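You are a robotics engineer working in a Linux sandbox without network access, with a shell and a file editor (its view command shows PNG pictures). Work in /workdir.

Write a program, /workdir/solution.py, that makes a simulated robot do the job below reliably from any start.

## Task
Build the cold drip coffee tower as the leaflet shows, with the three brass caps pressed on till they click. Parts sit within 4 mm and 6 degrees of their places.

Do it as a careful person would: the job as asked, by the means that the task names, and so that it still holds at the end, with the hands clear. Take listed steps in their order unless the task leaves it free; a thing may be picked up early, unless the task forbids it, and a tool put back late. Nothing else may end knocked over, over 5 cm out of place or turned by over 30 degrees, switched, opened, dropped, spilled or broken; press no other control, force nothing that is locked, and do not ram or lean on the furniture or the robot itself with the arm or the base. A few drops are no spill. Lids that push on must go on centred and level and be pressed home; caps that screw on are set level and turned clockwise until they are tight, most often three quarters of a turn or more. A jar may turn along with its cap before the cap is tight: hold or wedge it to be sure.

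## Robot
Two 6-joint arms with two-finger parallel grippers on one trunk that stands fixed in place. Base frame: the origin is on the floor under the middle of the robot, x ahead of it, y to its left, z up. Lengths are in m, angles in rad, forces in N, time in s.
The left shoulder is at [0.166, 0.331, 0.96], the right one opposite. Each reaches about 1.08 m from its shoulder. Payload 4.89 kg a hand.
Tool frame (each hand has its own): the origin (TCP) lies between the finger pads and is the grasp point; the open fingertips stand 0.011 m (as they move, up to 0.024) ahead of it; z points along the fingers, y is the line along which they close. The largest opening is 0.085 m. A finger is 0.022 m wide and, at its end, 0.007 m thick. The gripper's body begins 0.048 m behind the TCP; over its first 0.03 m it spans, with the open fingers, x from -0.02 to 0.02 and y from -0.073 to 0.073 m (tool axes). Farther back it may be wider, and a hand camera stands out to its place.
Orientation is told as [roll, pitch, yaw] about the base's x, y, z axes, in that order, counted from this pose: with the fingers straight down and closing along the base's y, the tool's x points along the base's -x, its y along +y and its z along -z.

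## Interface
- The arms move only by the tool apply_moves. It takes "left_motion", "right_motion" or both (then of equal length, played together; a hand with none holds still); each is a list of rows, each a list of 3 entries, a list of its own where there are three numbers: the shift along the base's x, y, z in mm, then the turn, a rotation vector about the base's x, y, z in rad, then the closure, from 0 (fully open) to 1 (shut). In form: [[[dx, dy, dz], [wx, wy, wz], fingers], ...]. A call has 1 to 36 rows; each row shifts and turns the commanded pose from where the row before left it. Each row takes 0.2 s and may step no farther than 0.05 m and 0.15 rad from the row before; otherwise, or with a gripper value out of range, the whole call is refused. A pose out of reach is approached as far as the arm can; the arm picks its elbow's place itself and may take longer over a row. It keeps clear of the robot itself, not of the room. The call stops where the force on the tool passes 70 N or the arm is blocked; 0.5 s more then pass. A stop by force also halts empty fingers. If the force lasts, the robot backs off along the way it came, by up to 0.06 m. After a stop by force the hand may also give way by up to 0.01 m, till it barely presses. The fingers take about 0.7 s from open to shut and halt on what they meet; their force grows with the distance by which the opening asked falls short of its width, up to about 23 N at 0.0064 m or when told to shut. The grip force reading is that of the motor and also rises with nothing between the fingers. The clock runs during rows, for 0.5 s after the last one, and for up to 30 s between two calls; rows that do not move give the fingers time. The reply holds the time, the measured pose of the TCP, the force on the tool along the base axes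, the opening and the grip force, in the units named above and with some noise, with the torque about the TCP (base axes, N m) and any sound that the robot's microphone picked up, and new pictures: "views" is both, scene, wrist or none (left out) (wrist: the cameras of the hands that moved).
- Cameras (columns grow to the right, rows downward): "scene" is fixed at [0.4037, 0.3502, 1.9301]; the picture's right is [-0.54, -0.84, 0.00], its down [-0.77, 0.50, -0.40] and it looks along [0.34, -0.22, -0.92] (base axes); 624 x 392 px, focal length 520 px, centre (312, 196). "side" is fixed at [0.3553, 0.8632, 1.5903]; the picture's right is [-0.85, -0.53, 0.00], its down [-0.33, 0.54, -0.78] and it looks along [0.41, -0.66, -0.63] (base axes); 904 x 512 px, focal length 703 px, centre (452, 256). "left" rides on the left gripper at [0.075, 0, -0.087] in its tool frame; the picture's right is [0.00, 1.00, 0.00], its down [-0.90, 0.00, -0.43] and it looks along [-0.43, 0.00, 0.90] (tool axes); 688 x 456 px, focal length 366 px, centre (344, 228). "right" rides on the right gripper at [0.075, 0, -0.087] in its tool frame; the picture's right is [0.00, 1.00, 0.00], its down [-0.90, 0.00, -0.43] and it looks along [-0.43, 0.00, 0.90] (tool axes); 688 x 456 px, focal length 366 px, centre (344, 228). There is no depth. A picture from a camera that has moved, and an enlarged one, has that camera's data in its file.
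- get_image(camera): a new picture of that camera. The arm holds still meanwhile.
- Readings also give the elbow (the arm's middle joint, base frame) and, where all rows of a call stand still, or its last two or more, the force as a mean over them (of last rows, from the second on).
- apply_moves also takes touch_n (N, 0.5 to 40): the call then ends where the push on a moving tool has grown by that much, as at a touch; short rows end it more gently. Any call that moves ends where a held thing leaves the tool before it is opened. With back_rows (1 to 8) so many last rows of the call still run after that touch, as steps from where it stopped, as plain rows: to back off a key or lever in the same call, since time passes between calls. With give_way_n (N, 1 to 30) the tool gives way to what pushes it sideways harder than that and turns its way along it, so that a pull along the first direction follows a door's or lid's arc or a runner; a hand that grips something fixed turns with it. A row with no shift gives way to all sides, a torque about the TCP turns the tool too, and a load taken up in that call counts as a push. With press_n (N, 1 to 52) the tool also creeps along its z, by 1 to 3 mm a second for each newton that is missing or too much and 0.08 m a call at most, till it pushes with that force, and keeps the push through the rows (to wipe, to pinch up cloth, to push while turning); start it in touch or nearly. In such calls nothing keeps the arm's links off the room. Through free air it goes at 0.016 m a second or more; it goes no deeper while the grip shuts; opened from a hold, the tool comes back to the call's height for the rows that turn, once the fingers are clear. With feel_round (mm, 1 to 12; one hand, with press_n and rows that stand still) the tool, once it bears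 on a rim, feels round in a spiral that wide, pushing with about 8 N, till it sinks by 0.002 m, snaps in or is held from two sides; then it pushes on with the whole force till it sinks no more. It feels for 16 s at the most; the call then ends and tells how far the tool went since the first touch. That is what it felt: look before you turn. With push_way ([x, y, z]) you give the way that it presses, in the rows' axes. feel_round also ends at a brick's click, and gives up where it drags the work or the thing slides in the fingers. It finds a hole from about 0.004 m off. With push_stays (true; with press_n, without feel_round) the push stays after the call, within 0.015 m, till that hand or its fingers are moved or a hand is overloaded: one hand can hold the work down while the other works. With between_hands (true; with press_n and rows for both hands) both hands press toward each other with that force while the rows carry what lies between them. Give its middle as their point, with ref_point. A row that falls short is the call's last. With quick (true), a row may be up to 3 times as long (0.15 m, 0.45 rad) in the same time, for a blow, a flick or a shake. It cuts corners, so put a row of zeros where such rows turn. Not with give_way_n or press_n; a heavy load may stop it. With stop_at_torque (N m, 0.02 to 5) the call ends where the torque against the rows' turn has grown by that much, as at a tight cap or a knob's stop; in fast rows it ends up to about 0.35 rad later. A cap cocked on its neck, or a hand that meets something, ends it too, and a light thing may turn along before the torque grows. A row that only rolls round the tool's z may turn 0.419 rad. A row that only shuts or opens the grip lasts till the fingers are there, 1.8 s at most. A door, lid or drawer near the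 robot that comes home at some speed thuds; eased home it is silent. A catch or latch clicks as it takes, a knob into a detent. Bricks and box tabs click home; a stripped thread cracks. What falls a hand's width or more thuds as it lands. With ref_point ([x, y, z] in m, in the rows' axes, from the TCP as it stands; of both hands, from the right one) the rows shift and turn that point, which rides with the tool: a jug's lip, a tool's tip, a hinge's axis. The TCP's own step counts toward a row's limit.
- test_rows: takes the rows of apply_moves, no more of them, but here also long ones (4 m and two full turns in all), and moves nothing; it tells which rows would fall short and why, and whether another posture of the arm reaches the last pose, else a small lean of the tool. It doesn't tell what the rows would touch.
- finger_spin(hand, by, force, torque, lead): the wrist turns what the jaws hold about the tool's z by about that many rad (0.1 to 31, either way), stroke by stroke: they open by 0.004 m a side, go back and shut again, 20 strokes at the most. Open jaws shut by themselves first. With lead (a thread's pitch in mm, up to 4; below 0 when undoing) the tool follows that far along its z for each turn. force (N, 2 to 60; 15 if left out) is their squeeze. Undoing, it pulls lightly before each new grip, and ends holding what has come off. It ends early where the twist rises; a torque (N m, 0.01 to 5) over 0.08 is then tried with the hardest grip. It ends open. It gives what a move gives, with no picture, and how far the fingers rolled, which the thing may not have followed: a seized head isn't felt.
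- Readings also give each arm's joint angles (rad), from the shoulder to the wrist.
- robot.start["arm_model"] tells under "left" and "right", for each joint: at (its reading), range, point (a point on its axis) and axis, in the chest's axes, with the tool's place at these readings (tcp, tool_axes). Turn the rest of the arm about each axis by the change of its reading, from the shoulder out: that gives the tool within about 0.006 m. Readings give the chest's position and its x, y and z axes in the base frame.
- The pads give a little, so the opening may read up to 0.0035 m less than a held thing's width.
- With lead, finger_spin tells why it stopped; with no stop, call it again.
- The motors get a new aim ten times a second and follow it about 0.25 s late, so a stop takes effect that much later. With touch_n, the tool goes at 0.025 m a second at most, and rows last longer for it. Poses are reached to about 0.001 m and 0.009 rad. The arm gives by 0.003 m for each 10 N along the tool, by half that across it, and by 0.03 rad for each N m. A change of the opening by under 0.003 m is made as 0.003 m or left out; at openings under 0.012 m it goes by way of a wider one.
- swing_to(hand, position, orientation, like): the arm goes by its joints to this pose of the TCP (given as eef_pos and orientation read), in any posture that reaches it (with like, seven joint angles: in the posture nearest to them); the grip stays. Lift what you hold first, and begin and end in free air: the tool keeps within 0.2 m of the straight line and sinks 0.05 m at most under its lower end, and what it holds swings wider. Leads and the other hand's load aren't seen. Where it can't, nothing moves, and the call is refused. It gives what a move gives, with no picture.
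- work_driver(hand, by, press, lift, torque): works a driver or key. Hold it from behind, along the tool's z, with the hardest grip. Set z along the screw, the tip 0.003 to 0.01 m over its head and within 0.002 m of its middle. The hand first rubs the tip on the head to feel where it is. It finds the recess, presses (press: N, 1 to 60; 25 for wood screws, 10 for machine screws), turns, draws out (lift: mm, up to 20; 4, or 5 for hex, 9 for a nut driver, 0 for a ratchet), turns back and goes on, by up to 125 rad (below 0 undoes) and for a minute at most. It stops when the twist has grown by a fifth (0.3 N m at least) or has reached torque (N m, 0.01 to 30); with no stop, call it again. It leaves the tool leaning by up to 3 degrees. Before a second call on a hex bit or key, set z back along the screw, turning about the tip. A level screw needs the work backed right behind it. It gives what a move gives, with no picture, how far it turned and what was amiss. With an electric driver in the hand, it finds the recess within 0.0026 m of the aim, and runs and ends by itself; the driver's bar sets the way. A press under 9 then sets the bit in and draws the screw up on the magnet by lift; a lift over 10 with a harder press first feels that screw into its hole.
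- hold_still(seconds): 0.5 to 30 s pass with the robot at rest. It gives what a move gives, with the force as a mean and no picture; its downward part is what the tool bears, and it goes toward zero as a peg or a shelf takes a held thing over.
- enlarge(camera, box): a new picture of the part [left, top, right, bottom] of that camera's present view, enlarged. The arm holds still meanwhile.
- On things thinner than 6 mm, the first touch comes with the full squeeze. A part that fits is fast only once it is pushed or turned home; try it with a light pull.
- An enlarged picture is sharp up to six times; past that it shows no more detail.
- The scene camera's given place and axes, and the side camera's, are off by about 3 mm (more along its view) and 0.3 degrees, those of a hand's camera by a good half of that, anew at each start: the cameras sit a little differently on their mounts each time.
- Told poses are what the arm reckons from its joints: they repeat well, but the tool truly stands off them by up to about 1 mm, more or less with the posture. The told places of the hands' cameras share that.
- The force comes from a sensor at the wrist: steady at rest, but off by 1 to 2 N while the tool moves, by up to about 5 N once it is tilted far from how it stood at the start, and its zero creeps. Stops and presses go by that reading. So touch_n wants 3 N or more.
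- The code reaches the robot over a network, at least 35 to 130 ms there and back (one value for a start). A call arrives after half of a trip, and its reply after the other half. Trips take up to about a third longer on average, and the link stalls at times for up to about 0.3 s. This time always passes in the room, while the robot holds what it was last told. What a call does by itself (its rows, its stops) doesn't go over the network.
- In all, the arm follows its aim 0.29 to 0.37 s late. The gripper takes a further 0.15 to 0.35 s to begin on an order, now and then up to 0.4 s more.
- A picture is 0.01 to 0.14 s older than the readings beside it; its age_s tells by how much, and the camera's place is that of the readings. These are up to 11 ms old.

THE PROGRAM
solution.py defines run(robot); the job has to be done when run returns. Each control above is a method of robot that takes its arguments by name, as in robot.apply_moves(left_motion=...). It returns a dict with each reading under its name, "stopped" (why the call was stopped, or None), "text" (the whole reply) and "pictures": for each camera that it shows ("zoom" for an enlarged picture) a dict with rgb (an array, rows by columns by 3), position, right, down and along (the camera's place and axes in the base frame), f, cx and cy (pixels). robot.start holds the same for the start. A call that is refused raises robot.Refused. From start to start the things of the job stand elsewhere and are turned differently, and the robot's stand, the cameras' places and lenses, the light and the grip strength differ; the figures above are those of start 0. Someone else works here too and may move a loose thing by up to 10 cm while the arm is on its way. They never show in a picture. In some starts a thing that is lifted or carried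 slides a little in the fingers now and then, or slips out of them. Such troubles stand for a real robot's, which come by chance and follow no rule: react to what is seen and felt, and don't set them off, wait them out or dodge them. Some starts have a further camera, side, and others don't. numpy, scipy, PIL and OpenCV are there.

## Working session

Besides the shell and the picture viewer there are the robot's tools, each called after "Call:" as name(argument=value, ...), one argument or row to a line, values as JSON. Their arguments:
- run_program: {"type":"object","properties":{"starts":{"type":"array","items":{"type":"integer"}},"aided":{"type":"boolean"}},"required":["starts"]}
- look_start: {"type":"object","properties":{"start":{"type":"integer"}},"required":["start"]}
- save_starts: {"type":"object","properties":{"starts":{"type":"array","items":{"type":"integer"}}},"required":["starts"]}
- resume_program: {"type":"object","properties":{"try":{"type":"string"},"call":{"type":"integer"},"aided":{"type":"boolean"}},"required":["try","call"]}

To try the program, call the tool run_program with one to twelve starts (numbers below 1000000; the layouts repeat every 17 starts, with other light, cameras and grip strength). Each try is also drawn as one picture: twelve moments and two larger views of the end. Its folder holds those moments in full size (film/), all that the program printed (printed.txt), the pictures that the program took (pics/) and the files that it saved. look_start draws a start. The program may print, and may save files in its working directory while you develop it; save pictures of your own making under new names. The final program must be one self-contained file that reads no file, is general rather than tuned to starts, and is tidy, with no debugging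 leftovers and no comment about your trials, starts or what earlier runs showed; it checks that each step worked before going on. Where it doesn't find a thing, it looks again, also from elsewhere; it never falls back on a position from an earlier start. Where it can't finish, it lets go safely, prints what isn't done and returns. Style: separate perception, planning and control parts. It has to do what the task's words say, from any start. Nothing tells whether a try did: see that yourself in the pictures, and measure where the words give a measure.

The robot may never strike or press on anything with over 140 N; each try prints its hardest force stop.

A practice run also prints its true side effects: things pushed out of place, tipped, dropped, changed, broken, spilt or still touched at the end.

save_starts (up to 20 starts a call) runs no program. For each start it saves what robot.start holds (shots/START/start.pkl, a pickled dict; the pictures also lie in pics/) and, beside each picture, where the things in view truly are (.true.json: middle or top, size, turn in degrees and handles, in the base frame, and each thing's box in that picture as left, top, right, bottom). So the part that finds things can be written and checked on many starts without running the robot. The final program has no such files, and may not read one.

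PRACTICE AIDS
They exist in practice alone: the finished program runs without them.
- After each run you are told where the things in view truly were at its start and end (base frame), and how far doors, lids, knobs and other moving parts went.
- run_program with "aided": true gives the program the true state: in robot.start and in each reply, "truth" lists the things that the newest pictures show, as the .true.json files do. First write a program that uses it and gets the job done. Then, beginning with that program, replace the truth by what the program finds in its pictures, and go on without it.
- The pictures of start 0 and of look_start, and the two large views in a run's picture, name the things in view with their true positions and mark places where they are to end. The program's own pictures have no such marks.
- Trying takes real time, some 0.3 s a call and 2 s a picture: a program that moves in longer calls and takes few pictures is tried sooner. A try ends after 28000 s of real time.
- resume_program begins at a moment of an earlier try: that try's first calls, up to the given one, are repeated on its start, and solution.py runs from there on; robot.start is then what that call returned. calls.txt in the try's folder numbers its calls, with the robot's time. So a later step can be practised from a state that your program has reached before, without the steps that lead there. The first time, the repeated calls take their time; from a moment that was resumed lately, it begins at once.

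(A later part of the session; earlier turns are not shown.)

Call:
run_program(
  starts=[0,1,2,4,6,7,8,9,12,13,15,16],
  aided=true,
)

```text
start 0: the program ran to its end; ended at 1120 s after 386 calls; force stops 0; side effects: none; picture: runs/025_start0/film.png
truly, at the start (base frame, m): tower base middle [0.841, 0.058, 0.757], turned -89.0 degrees; long post middle [0.775, 0.49, 0.831], turned -90.0 degrees; short post middle [0.775, 0.43, 0.816], turned -90.0 degrees; long post middle [0.835, 0.49, 0.831], turned -90.0 degrees; short post middle [0.835, 0.43, 0.816], turned -90.0 degrees; long post middle [0.895, 0.49, 0.831], turned -90.0 degrees; short post middle [0.895, 0.43, 0.816], turned -90.0 degrees; tower plate middle [0.75, 0.27, 0.771], turned -90.0 degrees; tower plate middle [0.96, 0.27, 0.771], turned 90.0 degrees; carafe middle [0.671, -0.061, 0.781], turned 166.0 degrees; drip funnel middle [0.95, -0.35, 0.808], turned -90.0 degrees; coffee chamber middle [0.783, -0.164, 0.78], turned -28.0 degrees; filter sieve middle [0.869, -0.29, 0.771], turned -26.0 degrees; drip spreader middle [0.8, -0.412, 0.752], turned 67.0 degrees; water globe middle [0.95, -0.165, 0.833], turned -90.0 degrees; globe stopper middle [0.643, -0.325, 0.749], turned -101.0 degrees
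truly, at the end (base frame, m): tower base middle [0.822, 0.028, 0.757], turned -71.0 degrees; long post middle [0.891, 0.052, 0.841], turned -83.0 degrees; short post middle [0.892, 0.052, 0.973], turned 55.0 degrees; long post middle [0.788, -0.065, 0.842], turned -59.0 degrees; short post middle [0.794, -0.07, 0.974], turned -118.0 degrees; long post middle [0.736, 0.08, 0.842], turned -167.0 degrees; short post middle [0.655, 0.011, 0.752], turned 144.0 degrees; tower plate middle [0.825, 0.022, 0.902], turned -66.0 degrees; tower plate middle [0.96, 0.27, 0.771], turned 90.0 degrees; carafe middle [0.695, -0.02, 0.79], turned 137.0 degrees; drip funnel middle [0.95, -0.35, 0.808], turned -90.0 degrees; coffee chamber middle [0.825, 0.021, 0.903], turned -1.0 degrees; filter sieve middle [0.826, 0.021, 0.924], turned -4.0 degrees; drip spreader middle [0.826, 0.022, 0.96], turned 91.0 degrees; water globe middle [0.95, -0.165, 0.833], turned -90.0 degrees; globe stopper middle [0.643, -0.325, 0.749], turned -101.0 degrees
Setback: harness drop
GIVEUP carafe not found
Setback: harness drop
Setback: harness drop
Setback: harness drop
Setback: harness drop
Setback: the short post can't be put there as it is held
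Setback: the base isn't in its place
GIVEUP short post 0 not found
built 9 t=1120

start 1: the program ran to its end; ended at 520 s after 123 calls; force stops 0; side effects: none; picture: runs/025_start1/film.png
truly, at the start (base frame, m): tower base middle [0.841, 0.142, 0.757], turned -86.0 degrees; long post middle [0.775, 0.59, 0.831], turned -90.0 degrees; short post middle [0.775, 0.53, 0.816], turned -90.0 degrees; long post middle [0.835, 0.59, 0.831], turned -90.0 degrees; short post middle [0.835, 0.53, 0.816], turned -90.0 degrees; long post middle [0.895, 0.59, 0.831], turned -90.0 degrees; short post middle [0.895, 0.53, 0.816], turned -90.0 degrees; tower plate middle [0.75, 0.37, 0.771], turned -90.0 degrees; tower plate middle [0.96, 0.37, 0.771], turned 90.0 degrees; carafe middle [0.676, 0.117, 0.781], turned -4.0 degrees; drip funnel middle [0.95, -0.25, 0.808], turned -90.0 degrees; coffee chamber middle [0.753, -0.265, 0.78], turned -148.0 degrees; filter sieve middle [1.052, -0.258, 0.771], turned 86.0 degrees; drip spreader middle [0.824, -0.377, 0.752], turned -79.0 degrees; water globe middle [0.95, -0.065, 0.833], turned -90.0 degrees; globe stopper middle [0.763, -0.09, 0.749], turned -21.0 degrees
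truly, at the end (base frame, m): tower base middle [0.841, 0.142, 0.757], turned -86.0 degrees; long post middle [0.914, 0.148, 0.841], turned -100.0 degrees; short post middle [0.775, 0.53, 0.816], turned -90.0 degrees; long post middle [0.907, 0.436, 0.788], turned -164.0 degrees; short post middle [0.835, 0.53, 0.816], turned -90.0 degrees; long post middle [0.895, 0.59, 0.831], turned -90.0 degrees; short post middle [0.895, 0.53, 0.816], turned -90.0 degrees; tower plate middle [0.75, 0.37, 0.771], turned -90.0 degrees; tower plate middle [0.96, 0.369, 0.771], turned 90.0 degrees; carafe middle [0.713, 0.132, 0.791], turned -10.0 degrees; drip funnel middle [0.95, -0.25, 0.808], turned -90.0 degrees; coffee chamber middle [0.753, -0.265, 0.78], turned -148.0 degrees; filter sieve middle [1.052, -0.258, 0.771], turned 86.0 degrees; drip spreader middle [0.824, -0.377, 0.752], turned -79.0 degrees; water globe middle [0.95, -0.065, 0.833], turned -90.0 degrees; globe stopper middle [0.763, -0.09, 0.749], turned -21.0 degrees
Setback: harness drop
GIVEUP carafe not found
Setback: harness drop
GIVEUP long post 1 not found
built 1 t=520

start 2: the program ran to its end; ended at 1539 s after 525 calls; force stops 0; side effects: none; picture: runs/025_start2/film.png
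truly, at the start (base frame, m): tower base middle [0.812, 0.005, 0.757], turned -175.0 degrees; long post middle [0.775, 0.44, 0.831], turned -90.0 degrees; short post middle [0.775, 0.38, 0.816], turned -90.0 degrees; long post middle [0.835, 0.44, 0.831], turned -90.0 degrees; short post middle [0.835, 0.38, 0.816], turned -90.0 degrees; long post middle [0.895, 0.44, 0.831], turned -90.0 degrees; short post middle [0.895, 0.38, 0.816], turned -90.0 degrees; tower plate middle [0.75, 0.22, 0.771], turned -90.0 degrees; tower plate middle [0.96, 0.22, 0.771], turned 90.0 degrees; carafe middle [0.716, -0.236, 0.781], turned -109.0 degrees; drip funnel middle [0.95, -0.4, 0.808], turned -90.0 degrees; coffee chamber middle [0.849, -0.23, 0.78], turned -97.0 degrees; filter sieve middle [0.818, -0.488, 0.771], turned 169.0 degrees; drip spreader middle [0.85, -0.399, 0.752], turned 71.0 degrees; water globe middle [0.95, -0.215, 0.833], turned -90.0 degrees; globe stopper middle [0.695, -0.479, 0.749], turned 76.0 degrees
truly, at the end (base frame, m): tower base middle [0.812, 0.005, 0.757], turned -175.0 degrees; long post middle [0.876, 0.076, 0.841], turned -104.0 degrees; short post middle [0.876, 0.076, 0.973], turned -96.0 degrees; long post middle [0.818, -0.068, 0.841], turned -59.0 degrees; short post middle [0.817, -0.068, 0.973], turned -115.0 degrees; long post middle [0.736, 0.064, 0.841], turned -80.0 degrees; short post middle [0.735, 0.064, 0.973], turned -113.0 degrees; tower plate middle [0.812, 0.004, 0.901], turned -175.0 degrees; tower plate middle [0.81, 0.005, 1.018], turned -175.0 degrees; carafe middle [0.812, 0.005, 0.801], turned -89.0 degrees; drip funnel middle [0.812, 0.005, 0.836], turned -41.0 degrees; coffee chamber middle [0.812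, 0.003, 0.902], turned -77.0 degrees; filter sieve middle [0.866, -0.33, 0.766], turned -176.0 degrees; drip spreader middle [0.85, -0.399, 0.752], turned 71.0 degrees; water globe middle [0.81, 0.004, 1.051], turned 95.0 degrees; globe stopper middle [0.809, 0.004, 1.113], turned 112.0 degrees
Setback: harness drop
Setback: harness drop
Setback: harness drop
Setback: harness drop
GIVEUP sieve not found
Setback: harness drop
Setback: harness drop
Setback: harness drop
built 17 t=1539

start 4: the program ran to its end; ended at 1477 s after 479 calls; force stops 0; side effects: drip finial on the floor; picture: runs/025_start4/film.png
truly, at the start (base frame, m): tower base middle [0.886, 0.042, 0.757], turned 7.0 degrees; long post middle [0.775, 0.49, 0.831], turned -90.0 degrees; short post middle [0.775, 0.43, 0.816], turned -90.0 degrees; long post middle [0.835, 0.49, 0.831], turned -90.0 degrees; short post middle [0.835, 0.43, 0.816], turned -90.0 degrees; long post middle [0.895, 0.49, 0.831], turned -90.0 degrees; short post middle [0.895, 0.43, 0.816], turned -90.0 degrees; tower plate middle [0.75, 0.27, 0.771], turned -90.0 degrees; tower plate middle [0.96, 0.27, 0.771], turned 90.0 degrees; carafe middle [0.707, -0.193, 0.781], turned -23.0 degrees; drip funnel middle [0.95, -0.35, 0.808], turned -90.0 degrees; coffee chamber middle [0.95, -0.265, 0.801], turned -90.0 degrees; filter sieve middle [1.028, -0.441, 0.771], turned 91.0 degrees; drip spreader middle [0.836, -0.421, 0.752], turned 51.0 degrees; water globe middle [0.95, -0.165, 0.833], turned -90.0 degrees; globe stopper middle [0.81, -0.268, 0.749], turned -27.0 degrees
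truly, at the end (base frame, m): tower base middle [0.886, 0.042, 0.757], turned 7.0 degrees; long post middle [0.964, -0.015, 0.841], turned -110.0 degrees; short post middle [0.825, -0.032, 0.973], turned -102.0 degrees; long post middle [0.877, 0.114, 0.841], turned -69.0 degrees; short post middle [0.964, -0.015, 0.973], turned -125.0 degrees; long post middle [0.825, -0.032, 0.841], turned -79.0 degrees; short post middle [0.877, 0.114, 0.973], turned -115.0 degrees; tower plate middle [0.886, 0.042, 0.901], turned 7.0 degrees; tower plate middle [0.887, 0.042, 1.018], turned 7.0 degrees; carafe middle [0.887, 0.042, 0.801], turned -10.0 degrees; drip funnel middle [0.98, -0.266, 0.847], turned -122.0 degrees; coffee chamber middle [0.954, -0.265, 0.816], turned -104.0 degrees; filter sieve middle [1.028, -0.441, 0.771], turned 91.0 degrees; drip spreader middle [0.836, -0.421, 0.752], turned 51.0 degrees; water globe middle [1.021, -0.081, 0.782], turned 27.0 degrees; globe stopper middle [0.81, -0.268, 0.749], turned -27.0 degrees
Setback: harness drop
Setback: harness drop
GIVEUP funnel not found
Setback: harness drop
GIVEUP chamber not found
Setback: harness drop
Setback: harness drop
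Setback: the right hand didn't arrive (stopped in row 16 (right hand): the held thing left the tool; the commanded pose is now the measured one)
Setback: the cap isn't where it was
GIVEUP cap 2 not found
Setback: harness drop
Setback: harness drop
Setback: the right hand didn't arrive (None)
Setback: the globe isn't where it was
GIVEUP globe no way
built 11 t=1476

start 6: the program ran to its end; ended at 1727 s after 595 calls; force stops 0; side effects: none; picture: runs/025_start6/film.png
truly, at the start (base frame, m): tower base middle [0.849, -0.039, 0.757], turned -83.0 degrees; long post middle [0.775, 0.44, 0.831], turned -90.0 degrees; short post middle [0.775, 0.38, 0.816], turned -90.0 degrees; long post middle [0.835, 0.44, 0.831], turned -90.0 degrees; short post middle [0.835, 0.38, 0.816], turned -90.0 degrees; long post middle [0.895, 0.44, 0.831], turned -90.0 degrees; short post middle [0.895, 0.38, 0.816], turned -90.0 degrees; tower plate middle [0.75, 0.22, 0.771], turned -90.0 degrees; tower plate middle [0.96, 0.22, 0.771], turned 90.0 degrees; carafe middle [0.858, -0.518, 0.781], turned 77.0 degrees; drip funnel middle [0.95, -0.4, 0.808], turned -90.0 degrees; coffee chamber middle [0.85, -0.402, 0.78], turned 24.0 degrees; filter sieve middle [0.752, -0.277, 0.771], turned -79.0 degrees; drip spreader middle [0.652, -0.226, 0.752], turned -166.0 degrees; water globe middle [0.95, -0.215, 0.833], turned -90.0 degrees; globe stopper middle [0.722, -0.386, 0.749], turned -155.0 degrees
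truly, at the end (base frame, m): tower base middle [0.849, -0.039, 0.757], turned -83.0 degrees; long post middle [0.922, -0.031, 0.841], turned -110.0 degrees; short post middle [0.921, -0.031, 0.973], turned -125.0 degrees; long post middle [0.792, -0.117, 0.841], turned -90.0 degrees; short post middle [0.792, -0.117, 0.973], turned -17.0 degrees; long post middle [0.775, 0.022, 0.841], turned -79.0 degrees; short post middle [0.775, 0.022, 0.973], turned -110.0 degrees; tower plate middle [0.85, -0.04, 0.901], turned -83.0 degrees; tower plate middle [0.849, -0.04, 1.018], turned -83.0 degrees; carafe middle [0.846, -0.038, 0.801], turned 108.0 degrees; drip funnel middle [0.846, -0.038, 0.836], turned -42.0 degrees; coffee chamber middle [0.849, -0.037, 0.916], turned 178.0 degrees; filter sieve middle [0.752, -0.277, 0.771], turned -79.0 degrees; drip spreader middle [0.652, -0.226, 0.752], turned -166.0 degrees; water globe middle [0.849, -0.039, 1.051], turned -78.0 degrees; globe stopper middle [0.848, -0.039, 1.113], turned -160.0 degrees
Setback: harness drop
GIVEUP funnel not found
Setback: the right hand didn't arrive (stopped in row 10 (right hand): the force on the tool changed by as much as was asked; the commanded pose now lies on the row's line, as far along as the tool got)
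Setback: harness drop
Setback: the chamber isn't between the fingers
Setback: harness drop
GIVEUP chamber not found
Setback: harness drop
Setback: harness drop
Setback: harness drop
Setback: harness drop
Setback: harness drop
built 15 t=1727

start 7: the program ran to its end; ended at 306 s after 116 calls; force stops 0; side effects: none; picture: runs/025_start7/film.png
truly, at the start (base frame, m): tower base middle [0.873, -0.066, 0.757], turned -75.0 degrees; long post middle [0.775, 0.39, 0.831], turned -90.0 degrees; short post middle [0.775, 0.33, 0.816], turned -90.0 degrees; long post middle [0.835, 0.39, 0.831], turned -90.0 degrees; short post middle [0.835, 0.33, 0.816], turned -90.0 degrees; long post middle [0.895, 0.39, 0.831], turned -90.0 degrees; short post middle [0.895, 0.33, 0.816], turned -90.0 degrees; tower plate middle [0.75, 0.17, 0.771], turned -90.0 degrees; tower plate middle [0.96, 0.17, 0.771], turned 90.0 degrees; carafe middle [0.839, -0.286, 0.781], turned -114.0 degrees; drip funnel middle [0.95, -0.45, 0.808], turned -90.0 degrees; coffee chamber middle [1.07, -0.444, 0.78], turned 18.0 degrees; filter sieve middle [0.831, -0.475, 0.771], turned 170.0 degrees; drip spreader middle [0.837, -0.57, 0.752], turned 34.0 degrees; water globe middle [0.95, -0.265, 0.833], turned -90.0 degrees; globe stopper middle [0.633, -0.366, 0.749], turned -141.0 degrees
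truly, at the end (base frame, m): tower base middle [0.873, -0.066, 0.757], turned -75.0 degrees; long post middle [0.735, 0.373, 0.821], turned -90.0 degrees; short post middle [0.775, 0.33, 0.816], turned -90.0 degrees; long post middle [0.835, 0.39, 0.831], turned -90.0 degrees; short post middle [0.835, 0.33, 0.816], turned -90.0 degrees; long post middle [0.895, 0.39, 0.831], turned -90.0 degrees; short post middle [0.895, 0.33, 0.816], turned -90.0 degrees; tower plate middle [0.75, 0.17, 0.771], turned -90.0 degrees; tower plate middle [0.96, 0.17, 0.771], turned 90.0 degrees; carafe middle [0.874, -0.066, 0.801], turned -96.0 degrees; drip funnel middle [0.874, -0.065, 0.836], turned -45.0 degrees; coffee chamber middle [1.07, -0.444, 0.78], turned 18.0 degrees; filter sieve middle [0.831, -0.475, 0.771], turned 170.0 degrees; drip spreader middle [0.837, -0.57, 0.752], turned 34.0 degrees; water globe middle [0.95, -0.265, 0.833], turned -90.0 degrees; globe stopper middle [0.633, -0.366, 0.749], turned -141.0 degrees
Setback: harness drop
Setback: harness drop
GIVEUP long post 2 not found
built 2 t=306

start 8: the program ran to its end; ended at 466 s after 154 calls; force stops 0; side effects: none; picture: runs/025_start8/film.png
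truly, at the start (base frame, m): tower base middle [0.858, 0.055, 0.757], turned -97.0 degrees; long post middle [0.775, 0.49, 0.831], turned -90.0 degrees; short post middle [0.775, 0.43, 0.816], turned -90.0 degrees; long post middle [0.835, 0.49, 0.831], turned -90.0 degrees; short post middle [0.835, 0.43, 0.816], turned -90.0 degrees; long post middle [0.895, 0.49, 0.831], turned -90.0 degrees; short post middle [0.895, 0.43, 0.816], turned -90.0 degrees; tower plate middle [0.75, 0.27, 0.771], turned -90.0 degrees; tower plate middle [0.96, 0.27, 0.771], turned 90.0 degrees; carafe middle [0.806, -0.237, 0.781], turned -65.0 degrees; drip funnel middle [0.95, -0.35, 0.808], turned -90.0 degrees; coffee chamber middle [0.95, -0.265, 0.801], turned -90.0 degrees; filter sieve middle [0.931, -0.478, 0.771], turned -131.0 degrees; drip spreader middle [0.682, -0.307, 0.752], turned 56.0 degrees; water globe middle [0.95, -0.165, 0.833], turned -90.0 degrees; globe stopper middle [0.827, -0.364, 0.749], turned 142.0 degrees
truly, at the end (base frame, m): tower base middle [0.858, 0.055, 0.757], turned -97.0 degrees; long post middle [0.93, 0.047, 0.841], turned -120.0 degrees; short post middle [0.775, 0.43, 0.816], turned -90.0 degrees; long post middle [0.801, 0.133, 0.841], turned -70.0 degrees; short post middle [0.835, 0.43, 0.816], turned -90.0 degrees; long post middle [0.82, 0.118, 0.771], turned -29.0 degrees; short post middle [0.895, 0.43, 0.816], turned -90.0 degrees; tower plate middle [0.75, 0.27, 0.771], turned -90.0 degrees; tower plate middle [0.96, 0.27, 0.771], turned 90.0 degrees; carafe middle [0.858, 0.055, 0.801], turned -46.0 degrees; drip funnel middle [0.858, 0.056, 0.836], turned -128.0 degrees; coffee chamber middle [0.95, -0.265, 0.801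], turned -90.0 degrees; filter sieve middle [0.931, -0.478, 0.771], turned -131.0 degrees; drip spreader middle [0.682, -0.307, 0.752], turned 56.0 degrees; water globe middle [0.95, -0.165, 0.833], turned -90.0 degrees; globe stopper middle [0.827, -0.364, 0.749], turned 142.0 degrees
Setback: harness drop
Setback: harness drop
GIVEUP long post 1 not found
built 4 t=466

start 9: the program ran to its end; ended at 1625 s after 429 calls; force stops 0; side effects: none; picture: runs/025_start9/film.png
truly, at the start (base frame, m): tower base middle [0.886, 0.029, 0.757], turned -155.0 degrees; long post middle [0.775, 0.49, 0.831], turned -90.0 degrees; short post middle [0.775, 0.43, 0.816], turned -90.0 degrees; long post middle [0.835, 0.49, 0.831], turned -90.0 degrees; short post middle [0.835, 0.43, 0.816], turned -90.0 degrees; long post middle [0.895, 0.49, 0.831], turned -90.0 degrees; short post middle [0.895, 0.43, 0.816], turned -90.0 degrees; tower plate middle [0.75, 0.27, 0.771], turned -90.0 degrees; tower plate middle [0.96, 0.27, 0.771], turned 90.0 degrees; carafe middle [0.67, 0.036, 0.781], turned 99.0 degrees; drip funnel middle [0.95, -0.35, 0.808], turned -90.0 degrees; coffee chamber middle [1.098, -0.43, 0.78], turned 31.0 degrees; filter sieve middle [0.809, -0.39, 0.771], turned -45.0 degrees; drip spreader middle [0.747, -0.163, 0.752], turned 124.0 degrees; water globe middle [0.95, -0.165, 0.833], turned -90.0 degrees; globe stopper middle [0.71, -0.322, 0.749], turned 151.0 degrees
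truly, at the end (base frame, m): tower base middle [0.886, 0.029, 0.757], turned -155.0 degrees; long post middle [0.921, 0.119, 0.841], turned -100.0 degrees; short post middle [0.921, 0.119, 0.973], turned -115.0 degrees; long post middle [0.916, -0.037, 0.841], turned -80.0 degrees; short post middle [0.916, -0.037, 0.973], turned -125.0 degrees; long post middle [0.794, 0.059, 0.841], turned -76.0 degrees; short post middle [0.794, 0.059, 0.973], turned -120.0 degrees; tower plate middle [0.886, 0.03, 0.901], turned -155.0 degrees; tower plate middle [0.886, 0.029, 1.018], turned -155.0 degrees; carafe middle [0.886, 0.03, 0.801], turned 99.0 degrees; drip funnel middle [0.953, -0.35, 0.808], turned -158.0 degrees; coffee chamber middle [1.007, -0.179, 0.771], turned 79.0 degrees; filter sieve middle [0.809, -0.39, 0.771], turned -45.0 degrees; drip spreader middle [0.747, -0.163, 0.752], turned 124.0 degrees; water globe middle [1.037, -0.251, 0.81], turned -179.0 degrees; globe stopper middle [0.71, -0.322, 0.749], turned 151.0 degrees
Setback: harness drop
GIVEUP funnel not found
Setback: harness drop
GIVEUP chamber not found
Setback: harness drop
GIVEUP cap 0 not found
Setback: harness drop
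Setback: harness drop
Setback: the globe isn't where it was
GIVEUP globe not found
built 11 t=1625

start 12: the program ran to its end; ended at 1440 s after 525 calls; force stops 0; side effects: drip lid on the floor; picture: runs/025_start12/film.png
truly, at the start (base frame, m): tower base middle [0.86, 0.021, 0.757], turned -85.0 degrees; long post middle [0.775, 0.49, 0.831], turned -90.0 degrees; short post middle [0.775, 0.43, 0.816], turned -90.0 degrees; long post middle [0.835, 0.49, 0.831], turned -90.0 degrees; short post middle [0.835, 0.43, 0.816], turned -90.0 degrees; long post middle [0.895, 0.49, 0.831], turned -90.0 degrees; short post middle [0.895, 0.43, 0.816], turned -90.0 degrees; tower plate middle [0.75, 0.27, 0.771], turned -90.0 degrees; tower plate middle [0.96, 0.27, 0.771], turned 90.0 degrees; carafe middle [0.69, -0.272, 0.781], turned -18.0 degrees; drip funnel middle [0.95, -0.35, 0.808], turned -90.0 degrees; coffee chamber middle [0.95, -0.265, 0.801], turned -90.0 degrees; filter sieve middle [0.874, -0.448, 0.771], turned 157.0 degrees; drip spreader middle [0.78, -0.146, 0.752], turned 88.0 degrees; water globe middle [0.95, -0.165, 0.833], turned -90.0 degrees; globe stopper middle [0.667, -0.088, 0.749], turned 45.0 degrees
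truly, at the end (base frame, m): tower base middle [0.86, 0.021, 0.757], turned -85.0 degrees; long post middle [0.933, 0.028, 0.841], turned -91.0 degrees; short post middle [0.934, 0.027, 0.973], turned 50.0 degrees; long post middle [0.801, -0.055, 0.841], turned -85.0 degrees; short post middle [0.8, -0.055, 0.973], turned -130.0 degrees; long post middle [0.788, 0.085, 0.841], turned -107.0 degrees; short post middle [0.789, 0.085, 0.973], turned -120.0 degrees; tower plate middle [0.86, 0.022, 0.901], turned -85.0 degrees; tower plate middle [0.861, 0.02, 1.018], turned -85.0 degrees; carafe middle [0.861, 0.021, 0.801], turned -2.0 degrees; drip funnel middle [0.821, -0.118, 0.757], turned 147.0 degrees; coffee chamber middle [0.861, 0.022, 0.902], turned -100.0 degrees; filter sieve middle [0.701, -0.367, 0.766], turned 69.0 degrees; drip spreader middle [0.779, -0.146, 0.752], turned 87.0 degrees; water globe middle [0.86, 0.02, 1.051], turned -85.0 degrees; globe stopper middle [0.999, -0.365, 0.009], turned -105.0 degrees
Setback: harness drop
Setback: harness drop
GIVEUP funnel not found
Setback: harness drop
Setback: harness drop
GIVEUP sieve not found
Setback: harness drop
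Setback: harness drop
GIVEUP stopper not found
built 14 t=1440

start 13: the program ran to its end; ended at 1590 s after 503 calls; force stops 0; side effects: none; picture: runs/025_start13/film.png
truly, at the start (base frame, m): tower base middle [0.795, -0.02, 0.757], turned -178.0 degrees; long post middle [0.775, 0.44, 0.831], turned -90.0 degrees; short post middle [0.775, 0.38, 0.816], turned -90.0 degrees; long post middle [0.835, 0.44, 0.831], turned -90.0 degrees; short post middle [0.835, 0.38, 0.816], turned -90.0 degrees; long post middle [0.895, 0.44, 0.831], turned -90.0 degrees; short post middle [0.895, 0.38, 0.816], turned -90.0 degrees; tower plate middle [0.75, 0.22, 0.771], turned -90.0 degrees; tower plate middle [0.96, 0.22, 0.771], turned 90.0 degrees; carafe middle [0.793, -0.194, 0.781], turned 92.0 degrees; drip funnel middle [0.95, -0.4, 0.808], turned -90.0 degrees; coffee chamber middle [0.852, -0.352, 0.78], turned 15.0 degrees; filter sieve middle [0.816, -0.45, 0.771], turned -74.0 degrees; drip spreader middle [0.726, -0.313, 0.752], turned -67.0 degrees; water globe middle [0.95, -0.215, 0.833], turned -90.0 degrees; globe stopper middle [1.039, -0.461, 0.749], turned -4.0 degrees
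truly, at the end (base frame, m): tower base middle [0.796, -0.019, 0.757], turned -178.0 degrees; long post middle [0.863, 0.049, 0.841], turned -104.0 degrees; short post middle [0.863, 0.05, 0.973], turned -120.0 degrees; long post middle [0.799, -0.092, 0.841], turned -84.0 degrees; short post middle [0.799, -0.092, 0.973], turned -115.0 degrees; long post middle [0.723, 0.044, 0.841], turned -79.0 degrees; short post middle [0.723, 0.044, 0.973], turned -110.0 degrees; tower plate middle [0.796, -0.02, 0.901], turned -178.0 degrees; tower plate middle [0.796, -0.019, 1.018], turned -177.0 degrees; carafe middle [0.835, -0.158, 0.776], turned -80.0 degrees; drip funnel middle [0.95, -0.4, 0.808], turned -90.0 degrees; coffee chamber middle [0.797, -0.02, 0.902], turned -42.0 degrees; filter sieve middle [0.798, -0.02, 0.923], turned -38.0 degrees; drip spreader middle [0.798, -0.021, 0.959], turned -48.0 degrees; water globe middle [0.797, -0.02, 1.051], turned 176.0 degrees; globe stopper middle [0.797, -0.02, 1.113], turned 45.0 degrees
Setback: harness drop
GIVEUP carafe not found
Setback: harness drop
Setback: harness drop
Setback: harness drop
Setback: the globe isn't where it was
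Setback: harness drop
built 17 t=1590

start 15: the program ran to its end; ended at 2350 s after 1034 calls; force stops 0; side effects: none; picture: runs/025_start15/film.png
truly, at the start (base frame, m): tower base middle [0.924, 0.055, 0.757], turned -1.0 degrees; long post middle [0.775, 0.49, 0.831], turned -90.0 degrees; short post middle [0.775, 0.43, 0.816], turned -90.0 degrees; long post middle [0.835, 0.49, 0.831], turned -90.0 degrees; short post middle [0.835, 0.43, 0.816], turned -90.0 degrees; long post middle [0.895, 0.49, 0.831], turned -90.0 degrees; short post middle [0.895, 0.43, 0.816], turned -90.0 degrees; tower plate middle [0.75, 0.27, 0.771], turned -90.0 degrees; tower plate middle [0.96, 0.27, 0.771], turned 90.0 degrees; carafe middle [0.728, 0.101, 0.781], turned -91.0 degrees; drip funnel middle [0.95, -0.35, 0.808], turned -90.0 degrees; coffee chamber middle [0.95, -0.265, 0.801], turned -90.0 degrees; filter sieve middle [0.79, -0.178, 0.771], turned 179.0 degrees; drip spreader middle [0.669, -0.101, 0.752], turned 155.0 degrees; water globe middle [0.95, -0.165, 0.833], turned -90.0 degrees; globe stopper middle [0.75, -0.266, 0.749], turned 42.0 degrees
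truly, at the end (base frame, m): tower base middle [0.924, 0.054, 0.757], turned -1.0 degrees; long post middle [0.993, -0.013, 0.841], turned -87.0 degrees; short post middle [0.993, -0.013, 0.973], turned -130.0 degrees; long post middle [0.925, 0.128, 0.841], turned -70.0 degrees; short post middle [0.925, 0.127, 0.973], turned -115.0 degrees; long post middle [0.852, -0.01, 0.841], turned 154.0 degrees; short post middle [0.852, -0.01, 0.973], turned 70.0 degrees; tower plate middle [0.924, 0.055, 0.901], turned -1.0 degrees; tower plate middle [0.923, 0.055, 1.018], turned -1.0 degrees; carafe middle [0.924, 0.055, 0.801], turned -91.0 degrees; drip funnel middle [0.937, 0.006, 0.924], turned 161.0 degrees; coffee chamber middle [0.922, 0.055, 0.902], turned -84.0 degrees; filter sieve middle [0.921, 0.056, 0.923], turned -168.0 degrees; drip spreader middle [0.922, 0.056, 0.959], turned 177.0 degrees; water globe middle [0.922, 0.055, 1.051], turned 13.0 degrees; globe stopper middle [0.922, 0.055, 1.113], turned 65.0 degrees
Setback: harness drop
GIVEUP funnel not found
Setback: harness drop
Setback: the sieve doesn't go in
Setback: the sieve doesn't go in
Setback: the sieve doesn't go in
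Setback: the sieve doesn't go in
Setback: the sieve doesn't go in
Setback: harness drop
Setback: harness drop
Setback: the plate can't be put there as it is held
Setback: harness drop
Setback: harness drop
Setback: harness drop
built 18 t=2350

start 16: the program ran to its end; ended at 1610 s after 489 calls; force stops 0; side effects: none; picture: runs/025_start16/film.png
truly, at the start (base frame, m): tower base middle [0.86, 0.095, 0.757], turned -101.0 degrees; long post middle [0.775, 0.54, 0.831], turned -90.0 degrees; short post middle [0.775, 0.48, 0.816], turned -90.0 degrees; long post middle [0.835, 0.54, 0.831], turned -90.0 degrees; short post middle [0.835, 0.48, 0.816], turned -90.0 degrees; long post middle [0.895, 0.54, 0.831], turned -90.0 degrees; short post middle [0.895, 0.48, 0.816], turned -90.0 degrees; tower plate middle [0.75, 0.32, 0.771], turned -90.0 degrees; tower plate middle [0.96, 0.32, 0.771], turned 90.0 degrees; carafe middle [0.648, -0.169, 0.781], turned -179.0 degrees; drip funnel middle [0.95, -0.3, 0.808], turned -90.0 degrees; coffee chamber middle [0.816, -0.283, 0.78], turned -2.0 degrees; filter sieve middle [0.67, -0.029, 0.771], turned 130.0 degrees; drip spreader middle [0.878, -0.399, 0.752], turned -22.0 degrees; water globe middle [0.95, -0.115, 0.833], turned -90.0 degrees; globe stopper middle [1.071, -0.302, 0.749], turned 10.0 degrees
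truly, at the end (base frame, m): tower base middle [0.86, 0.095, 0.757], turned -101.0 degrees; long post middle [0.932, 0.081, 0.841], turned -91.0 degrees; short post middle [0.931, 0.08, 0.973], turned -120.0 degrees; long post middle [0.809, 0.176, 0.841], turned -70.0 degrees; short post middle [0.809, 0.177, 0.973], turned -115.0 degrees; long post middle [0.781, 0.04, 0.841], turned -80.0 degrees; short post middle [0.781, 0.04, 0.973], turned -112.0 degrees; tower plate middle [0.861, 0.095, 0.901], turned -102.0 degrees; tower plate middle [0.859, 0.094, 1.018], turned -102.0 degrees; carafe middle [0.823, 0.02, 0.801], turned -165.0 degrees; drip funnel middle [0.95, -0.3, 0.808], turned -90.0 degrees; coffee chamber middle [0.86, 0.095, 0.902], turned 28.0 degrees; filter sieve middle [0.861, 0.094, 0.923], turned 152.0 degrees; drip spreader middle [0.861, 0.095, 0.959], turned 8.0 degrees; water globe middle [0.833, 0.061, 1.085], turned -75.0 degrees; globe stopper middle [1.071, -0.302, 0.749], turned 10.0 degrees
Setback: harness drop
GIVEUP carafe not found
Setback: harness drop
Setback: harness drop
Setback: harness drop
Setback: harness drop
Setback: harness drop
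Setback: harness drop
Setback: the right hand didn't arrive (None)
Setback: the globe isn't where it was
GIVEUP globe not found
built 14 t=1610
```

```bash
cd /workdir; for f in runs/025_start*/log.txt; do echo "== $(echo $f | cut -d/ -f2)"; grep -E "DROP|SEARCH" $f | sed -E "s/array\(//g; s/np.float64//g; s/ +/ /g; s/DROP (.*) row ([0-9]+) ([0-9]+)/D \1 \2\/\3/; s/SEARCH//; s/[][()',]//g; s/([0-9]+)\.[0-9]? /\1 /g" | paste - - | cut -c1-210; done
```

```text
== 025_start0
 D carafe 7/14 779 4 830 lean 0	  37 carafe looks 10 found  truth 0.78 0.028 0.808 15
 D long post 0 4/30 917 474 906 lean 0	  135 long post looks 1 found long post 1012 478 751 90 truth 1.012 0.479 0.752 90
 D spreader 6/35  826 -315 793 lean 0	  241 spreader looks 1 found spreader  841 -311 752 0 truth 0.841 -0.311 0.752 0
 D short post 2 13/30 860 272 868 lean 0	  281 short post looks 1 found short post 800 273 751 90 truth 0.799 0.275 0.757 98
 D short post 0 15/23 818 237 923 lean 0	  336 short post looks 1 found short post 849  209 771 91 truth 0.846 0.209 0.775 99
  358 base short post looks 10 found short post 655  11  751 90 truth 0.822 0.028 0.757 0 0.892 0.052 0.973 1 0 -0.081 0.975 11	
== 025_start1
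 D carafe 4/14 731 133 817 lean 0	  39 carafe looks 10 found  truth 0.713 0.132 0.791 25
 D long post 1 13/41 872 509 961 lean 0	  98 long post looks 10 found  truth 0.907 0.436 0.788 90
== 025_start12
 D carafe 4/21  727 -226 818 lean 0	  39 carafe looks 1 found carafe  727 -227 781  0 truth 0.728 -0.227 0.781 0
 D funnel 23/27 876 -35 893 lean 1	  82 funnel looks 10 found  truth 0.821 -0.118 0.757 48
 D long post 0 4/31 916 475 907 lean 0	  163 long post looks 1 found long post 915 477 831  0 truth 0.916 0.477 0.831 0
 D sieve 7/30  914 -343 894 lean 0	  240 sieve looks 10 found  truth 0.772 -0.256 0.766 85
 D short post 2 10/32 847 297 861 lean 0	  283 short post looks 1 found short post 772 289 751 90 truth 0.773 0.29 0.752 90
 D stopper 33/43  808 -72 1101 lean 0	  493 stopper looks 10 found  truth 0.999 -0.365 0.009 180
== 025_start13
 D carafe 7/11 802 -76 831 lean 0	  37 carafe looks 10 found  truth 0 -0.058 0.809 16
 D chamber 9/25  853 -234 932 lean 0	  152 chamber looks 1 found chamber  778 -303 771 75 truth 0.779 -0.304 0.771 75
 D cap 0 8/60 650 -97 789 lean 91	  292 cap looks 1 found cap 651 -7 751  90 truth 
 D globe 5/26  953 -215 950 lean 0	  403 globe looks 7 found globe  595 -689 801  180 truth 0.851 -0.311 0.788 112 0.841 -0.234 0.781 68
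  421 globe looks 2 found globe  840 -233 781 70 truth 0.841 -0.234 0.781 68	 D stopper 6/92 1039 -451 781 lean 2
  463 stopper looks 1 found stopper 1046 -438 749 0 truth 1.047 -0.439 0.749 0	
== 025_start15
 D funnel 8/32  964 -263 898 lean 5	  55 funnel looks 10 found  truth 0.947 -0.263 0.835 0
 D long post 0 5/37 921 472 916 lean 0	  129 long post looks 2 found long post 1029 488 751 90 truth 1.03 0.489 0.752 90
 D spreader 3/28  704 -114 794 lean 0	  652 spreader looks 1 found spreader  703 -116 752 0 truth 0.704 -0.116 0.752 0
 D short post 0 6/28 903 336 896 lean 0	  721 short post looks 2 found short post 969 362 751 90 truth 0.905 0.337 0.843 0 0.97 0.363 0.751 90
 D cap 1 7/45 672 124 790 lean 81	  848 cap looks 1 found cap 712 198 754  0 truth 
 D globe 8/49  885 -155 890 lean 1	  947 globe looks 1 found globe  776 -157 781 70 truth 0.778 -0.156 0.782 68
 D stopper 11/35  834 -175 840 lean 0	  990 stopper looks 1 found stopper  833 -175 749 0 truth 0.833 -0.175 0.749 0
== 025_start16
 D carafe 13/18 818 22 831  lean 0	  37 carafe looks 10 found  truth 0.819 0.022 0.801 0
 D chamber 5/30  824 -202 808 lean 0	  152 chamber looks 1 found chamber  824 -200 780  0 truth 0.824 -0.201 0.78 0
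 D sieve 8/27  710 -103 837 lean 0	  192 sieve looks 1 found sieve 710 -98 771  0 truth 0.712 -0.099 0.771 0
 D short post 1 28/41 739 101 955 lean 0	  281 short post looks 1 found short post 746 99  806  0 truth 0.746 0.099 0.806 0
 D upper plate 4/27 965 314 808 lean 0	  320 plate looks 1 found plate 964 314 771  0 truth 0.965 0.314 0.771 0
 D cap 1 3/44 854 -71 777 lean 88	  415 cap looks 1 found cap 848 -78 751  90 truth 
 D globe 25/33  833 62 1168 lean 0	  456 globe looks 10 found  truth 0.833 0.061 1.085 0
== 025_start2
 D carafe 6/15  769 -152 825 lean 0	  39 carafe looks 1 found carafe  769 -153 781  0 truth 0.769 -0.153 0.781 0
 D long post 0 8/32 680 351 847 lean 0	  97 long post looks 1 found long post 679 351 821  0 truth 0.679 0.351 0.821 0
 D chamber 3/21  853 -207 847 lean 0	  187 chamber looks 1 found chamber  853  -206 780  0 truth 0.852 -0.206 0.78 0
 D sieve 15/36  863 -281 848 lean 0	  225 sieve looks 10 found  truth 0.866 -0.33 0.766 85
 D short post 0 9/22 821 289 877 lean 0	  268 short post looks 1 found short post 822  289 806  0 truth 0.821 0.289 0.806 0
 D short post 1 4/23 881 328 877 lean 0	  322 short post looks 1 found short post 880 326 806  0 truth 0.88 0.326 0.806 0
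 D globe 5/24  941 -177 939 lean 0	  452 globe looks 7 found globe 984 120 781 70 truth 0.984 0.12 0.781 68 0.983 0.126 0.785 81
== 025_start4
 D carafe 7/16 792 -98 825 lean 0	  37 carafe looks 1 found carafe  790 -111 781  0 truth 0.791 -0.112 0.781 0
 D funnel 8/28  955 -250 915  lean 3	  77 funnel looks 10 found  truth 0.949 -0.261 0.835 0
 D chamber 8/24  941 -221 965 lean 0	  190 chamber looks 10 found  truth 0.954 -0.265 0.816 26
 D short post 1 7/39 824 315 853  lean 0	  231 short post looks 4 found short post 895 309 788 90 truth 0.896 0.309 0.788 90
 D short post 0 5/49 922 303 854  lean 80	  289 short post looks 3 found short post 919 308 788 90 truth 0.92 0.308 0.789 90
  349 cap looks 2 found cap  796 -198 751  90 truth 	  376 cap looks 10 found  truth 
 D cap 0 3/46  808 -183 778 lean 85	  421 cap looks 1 found cap  836 -193 751  90 truth 
 D globe 21/31  874 -36 1158 lean 0	  463 globe looks 3 found globe 1021 -81  781 70 truth 1.021 -0.081 0.782 69 0.874 -0.035 1.085 0
== 025_start6
 D funnel 23/24 850 -43 878 lean 0	  54 funnel looks 10 found  truth 0.85 -0.041 0.836 0
  85 cap looks 1 found cap 997 -84 751  90 truth 	 D lower plate 20/32 883 139 979 lean 0
  178 plate looks 3 found plate 884 124 783  0 truth 0.886 0.124 0.781 7	  215 chamber looks 1 found chamber  789 -365 775 102 truth 0.79 -0.365 0.775 102
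 D chamber 40/42 851 -54 973 lean 2	  239 chamber looks 10 found  truth 0.849 -0.037 0.916 23
 D short post 1 8/34 845 242 845 lean 0	  299 short post looks 1 found short post 760 226 751 90 truth 0.76 0.226 0.752 90
 D cap 2 5/60 671 23 775 lean 89	  389 cap looks 1 found cap 610 16 751  90 truth 
 D globe 11/27  949 -215 1049 lean 0	  470 globe looks 1 found globe  948 -216 833  0 truth 0.951 -0.216 0.833 0
 D stopper 3/36  752 -371 790 lean 0	  510 stopper looks 1 found stopper  751 -358 749 0 truth 0.752 -0.359 0.749 0
 D needle 8/30  957 -350 1010 lean 0	  551 needle looks 1 found needle  940 -403 812 87 truth 
== 025_start7
 D carafe 3/15  843 -246 820 lean 0	  37 carafe looks 1 found carafe  841 -242  781  0 truth 0.842 -0.243 0.781 0
 D long post 2 4/42 734 372 852 lean 0	  92 long post looks 10 found  truth 0.735 0.373 0.821 0
== 025_start8
 D funnel 3/28  946 -328 871 lean 0	  55 funnel looks 1 found funnel  957 -328  826  0 truth 0.944 -0.328 0.826 0
 D long post 1 30/46 865 170 949  lean 4	  127 long post looks 10 found  truth 0.82 0.118 0.771 90
== 025_start9
 D funnel 5/25  949 -276 882 lean 1	  54 funnel looks 10 found  truth 0.954 -0.35 0.808 10 0.955 -0.352 0.808 16 0.953 -0.35 0.808 9
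 D chamber 17/33 1031 -179 934 lean 1	  166 chamber looks 10 found  truth 1.013 -0.183 0.773 60
 D cap 0 22/49 709 65 834 lean 30	  291 cap looks 10 found  truth 
 D cap 1 17/59  775 -333 769 lean 94	  357 cap looks 1 found cap  798 -299  751  90 truth 
 D globe 10/31  964 -145 968 lean 0	  397 globe looks 1 found globe 1019 -209 801  180 truth 0.952 -0.212 0.848 68
  402 globe looks 10 found  truth 1.037 -0.251 0.81 28 0.976 -0.214 0.848 68	
```

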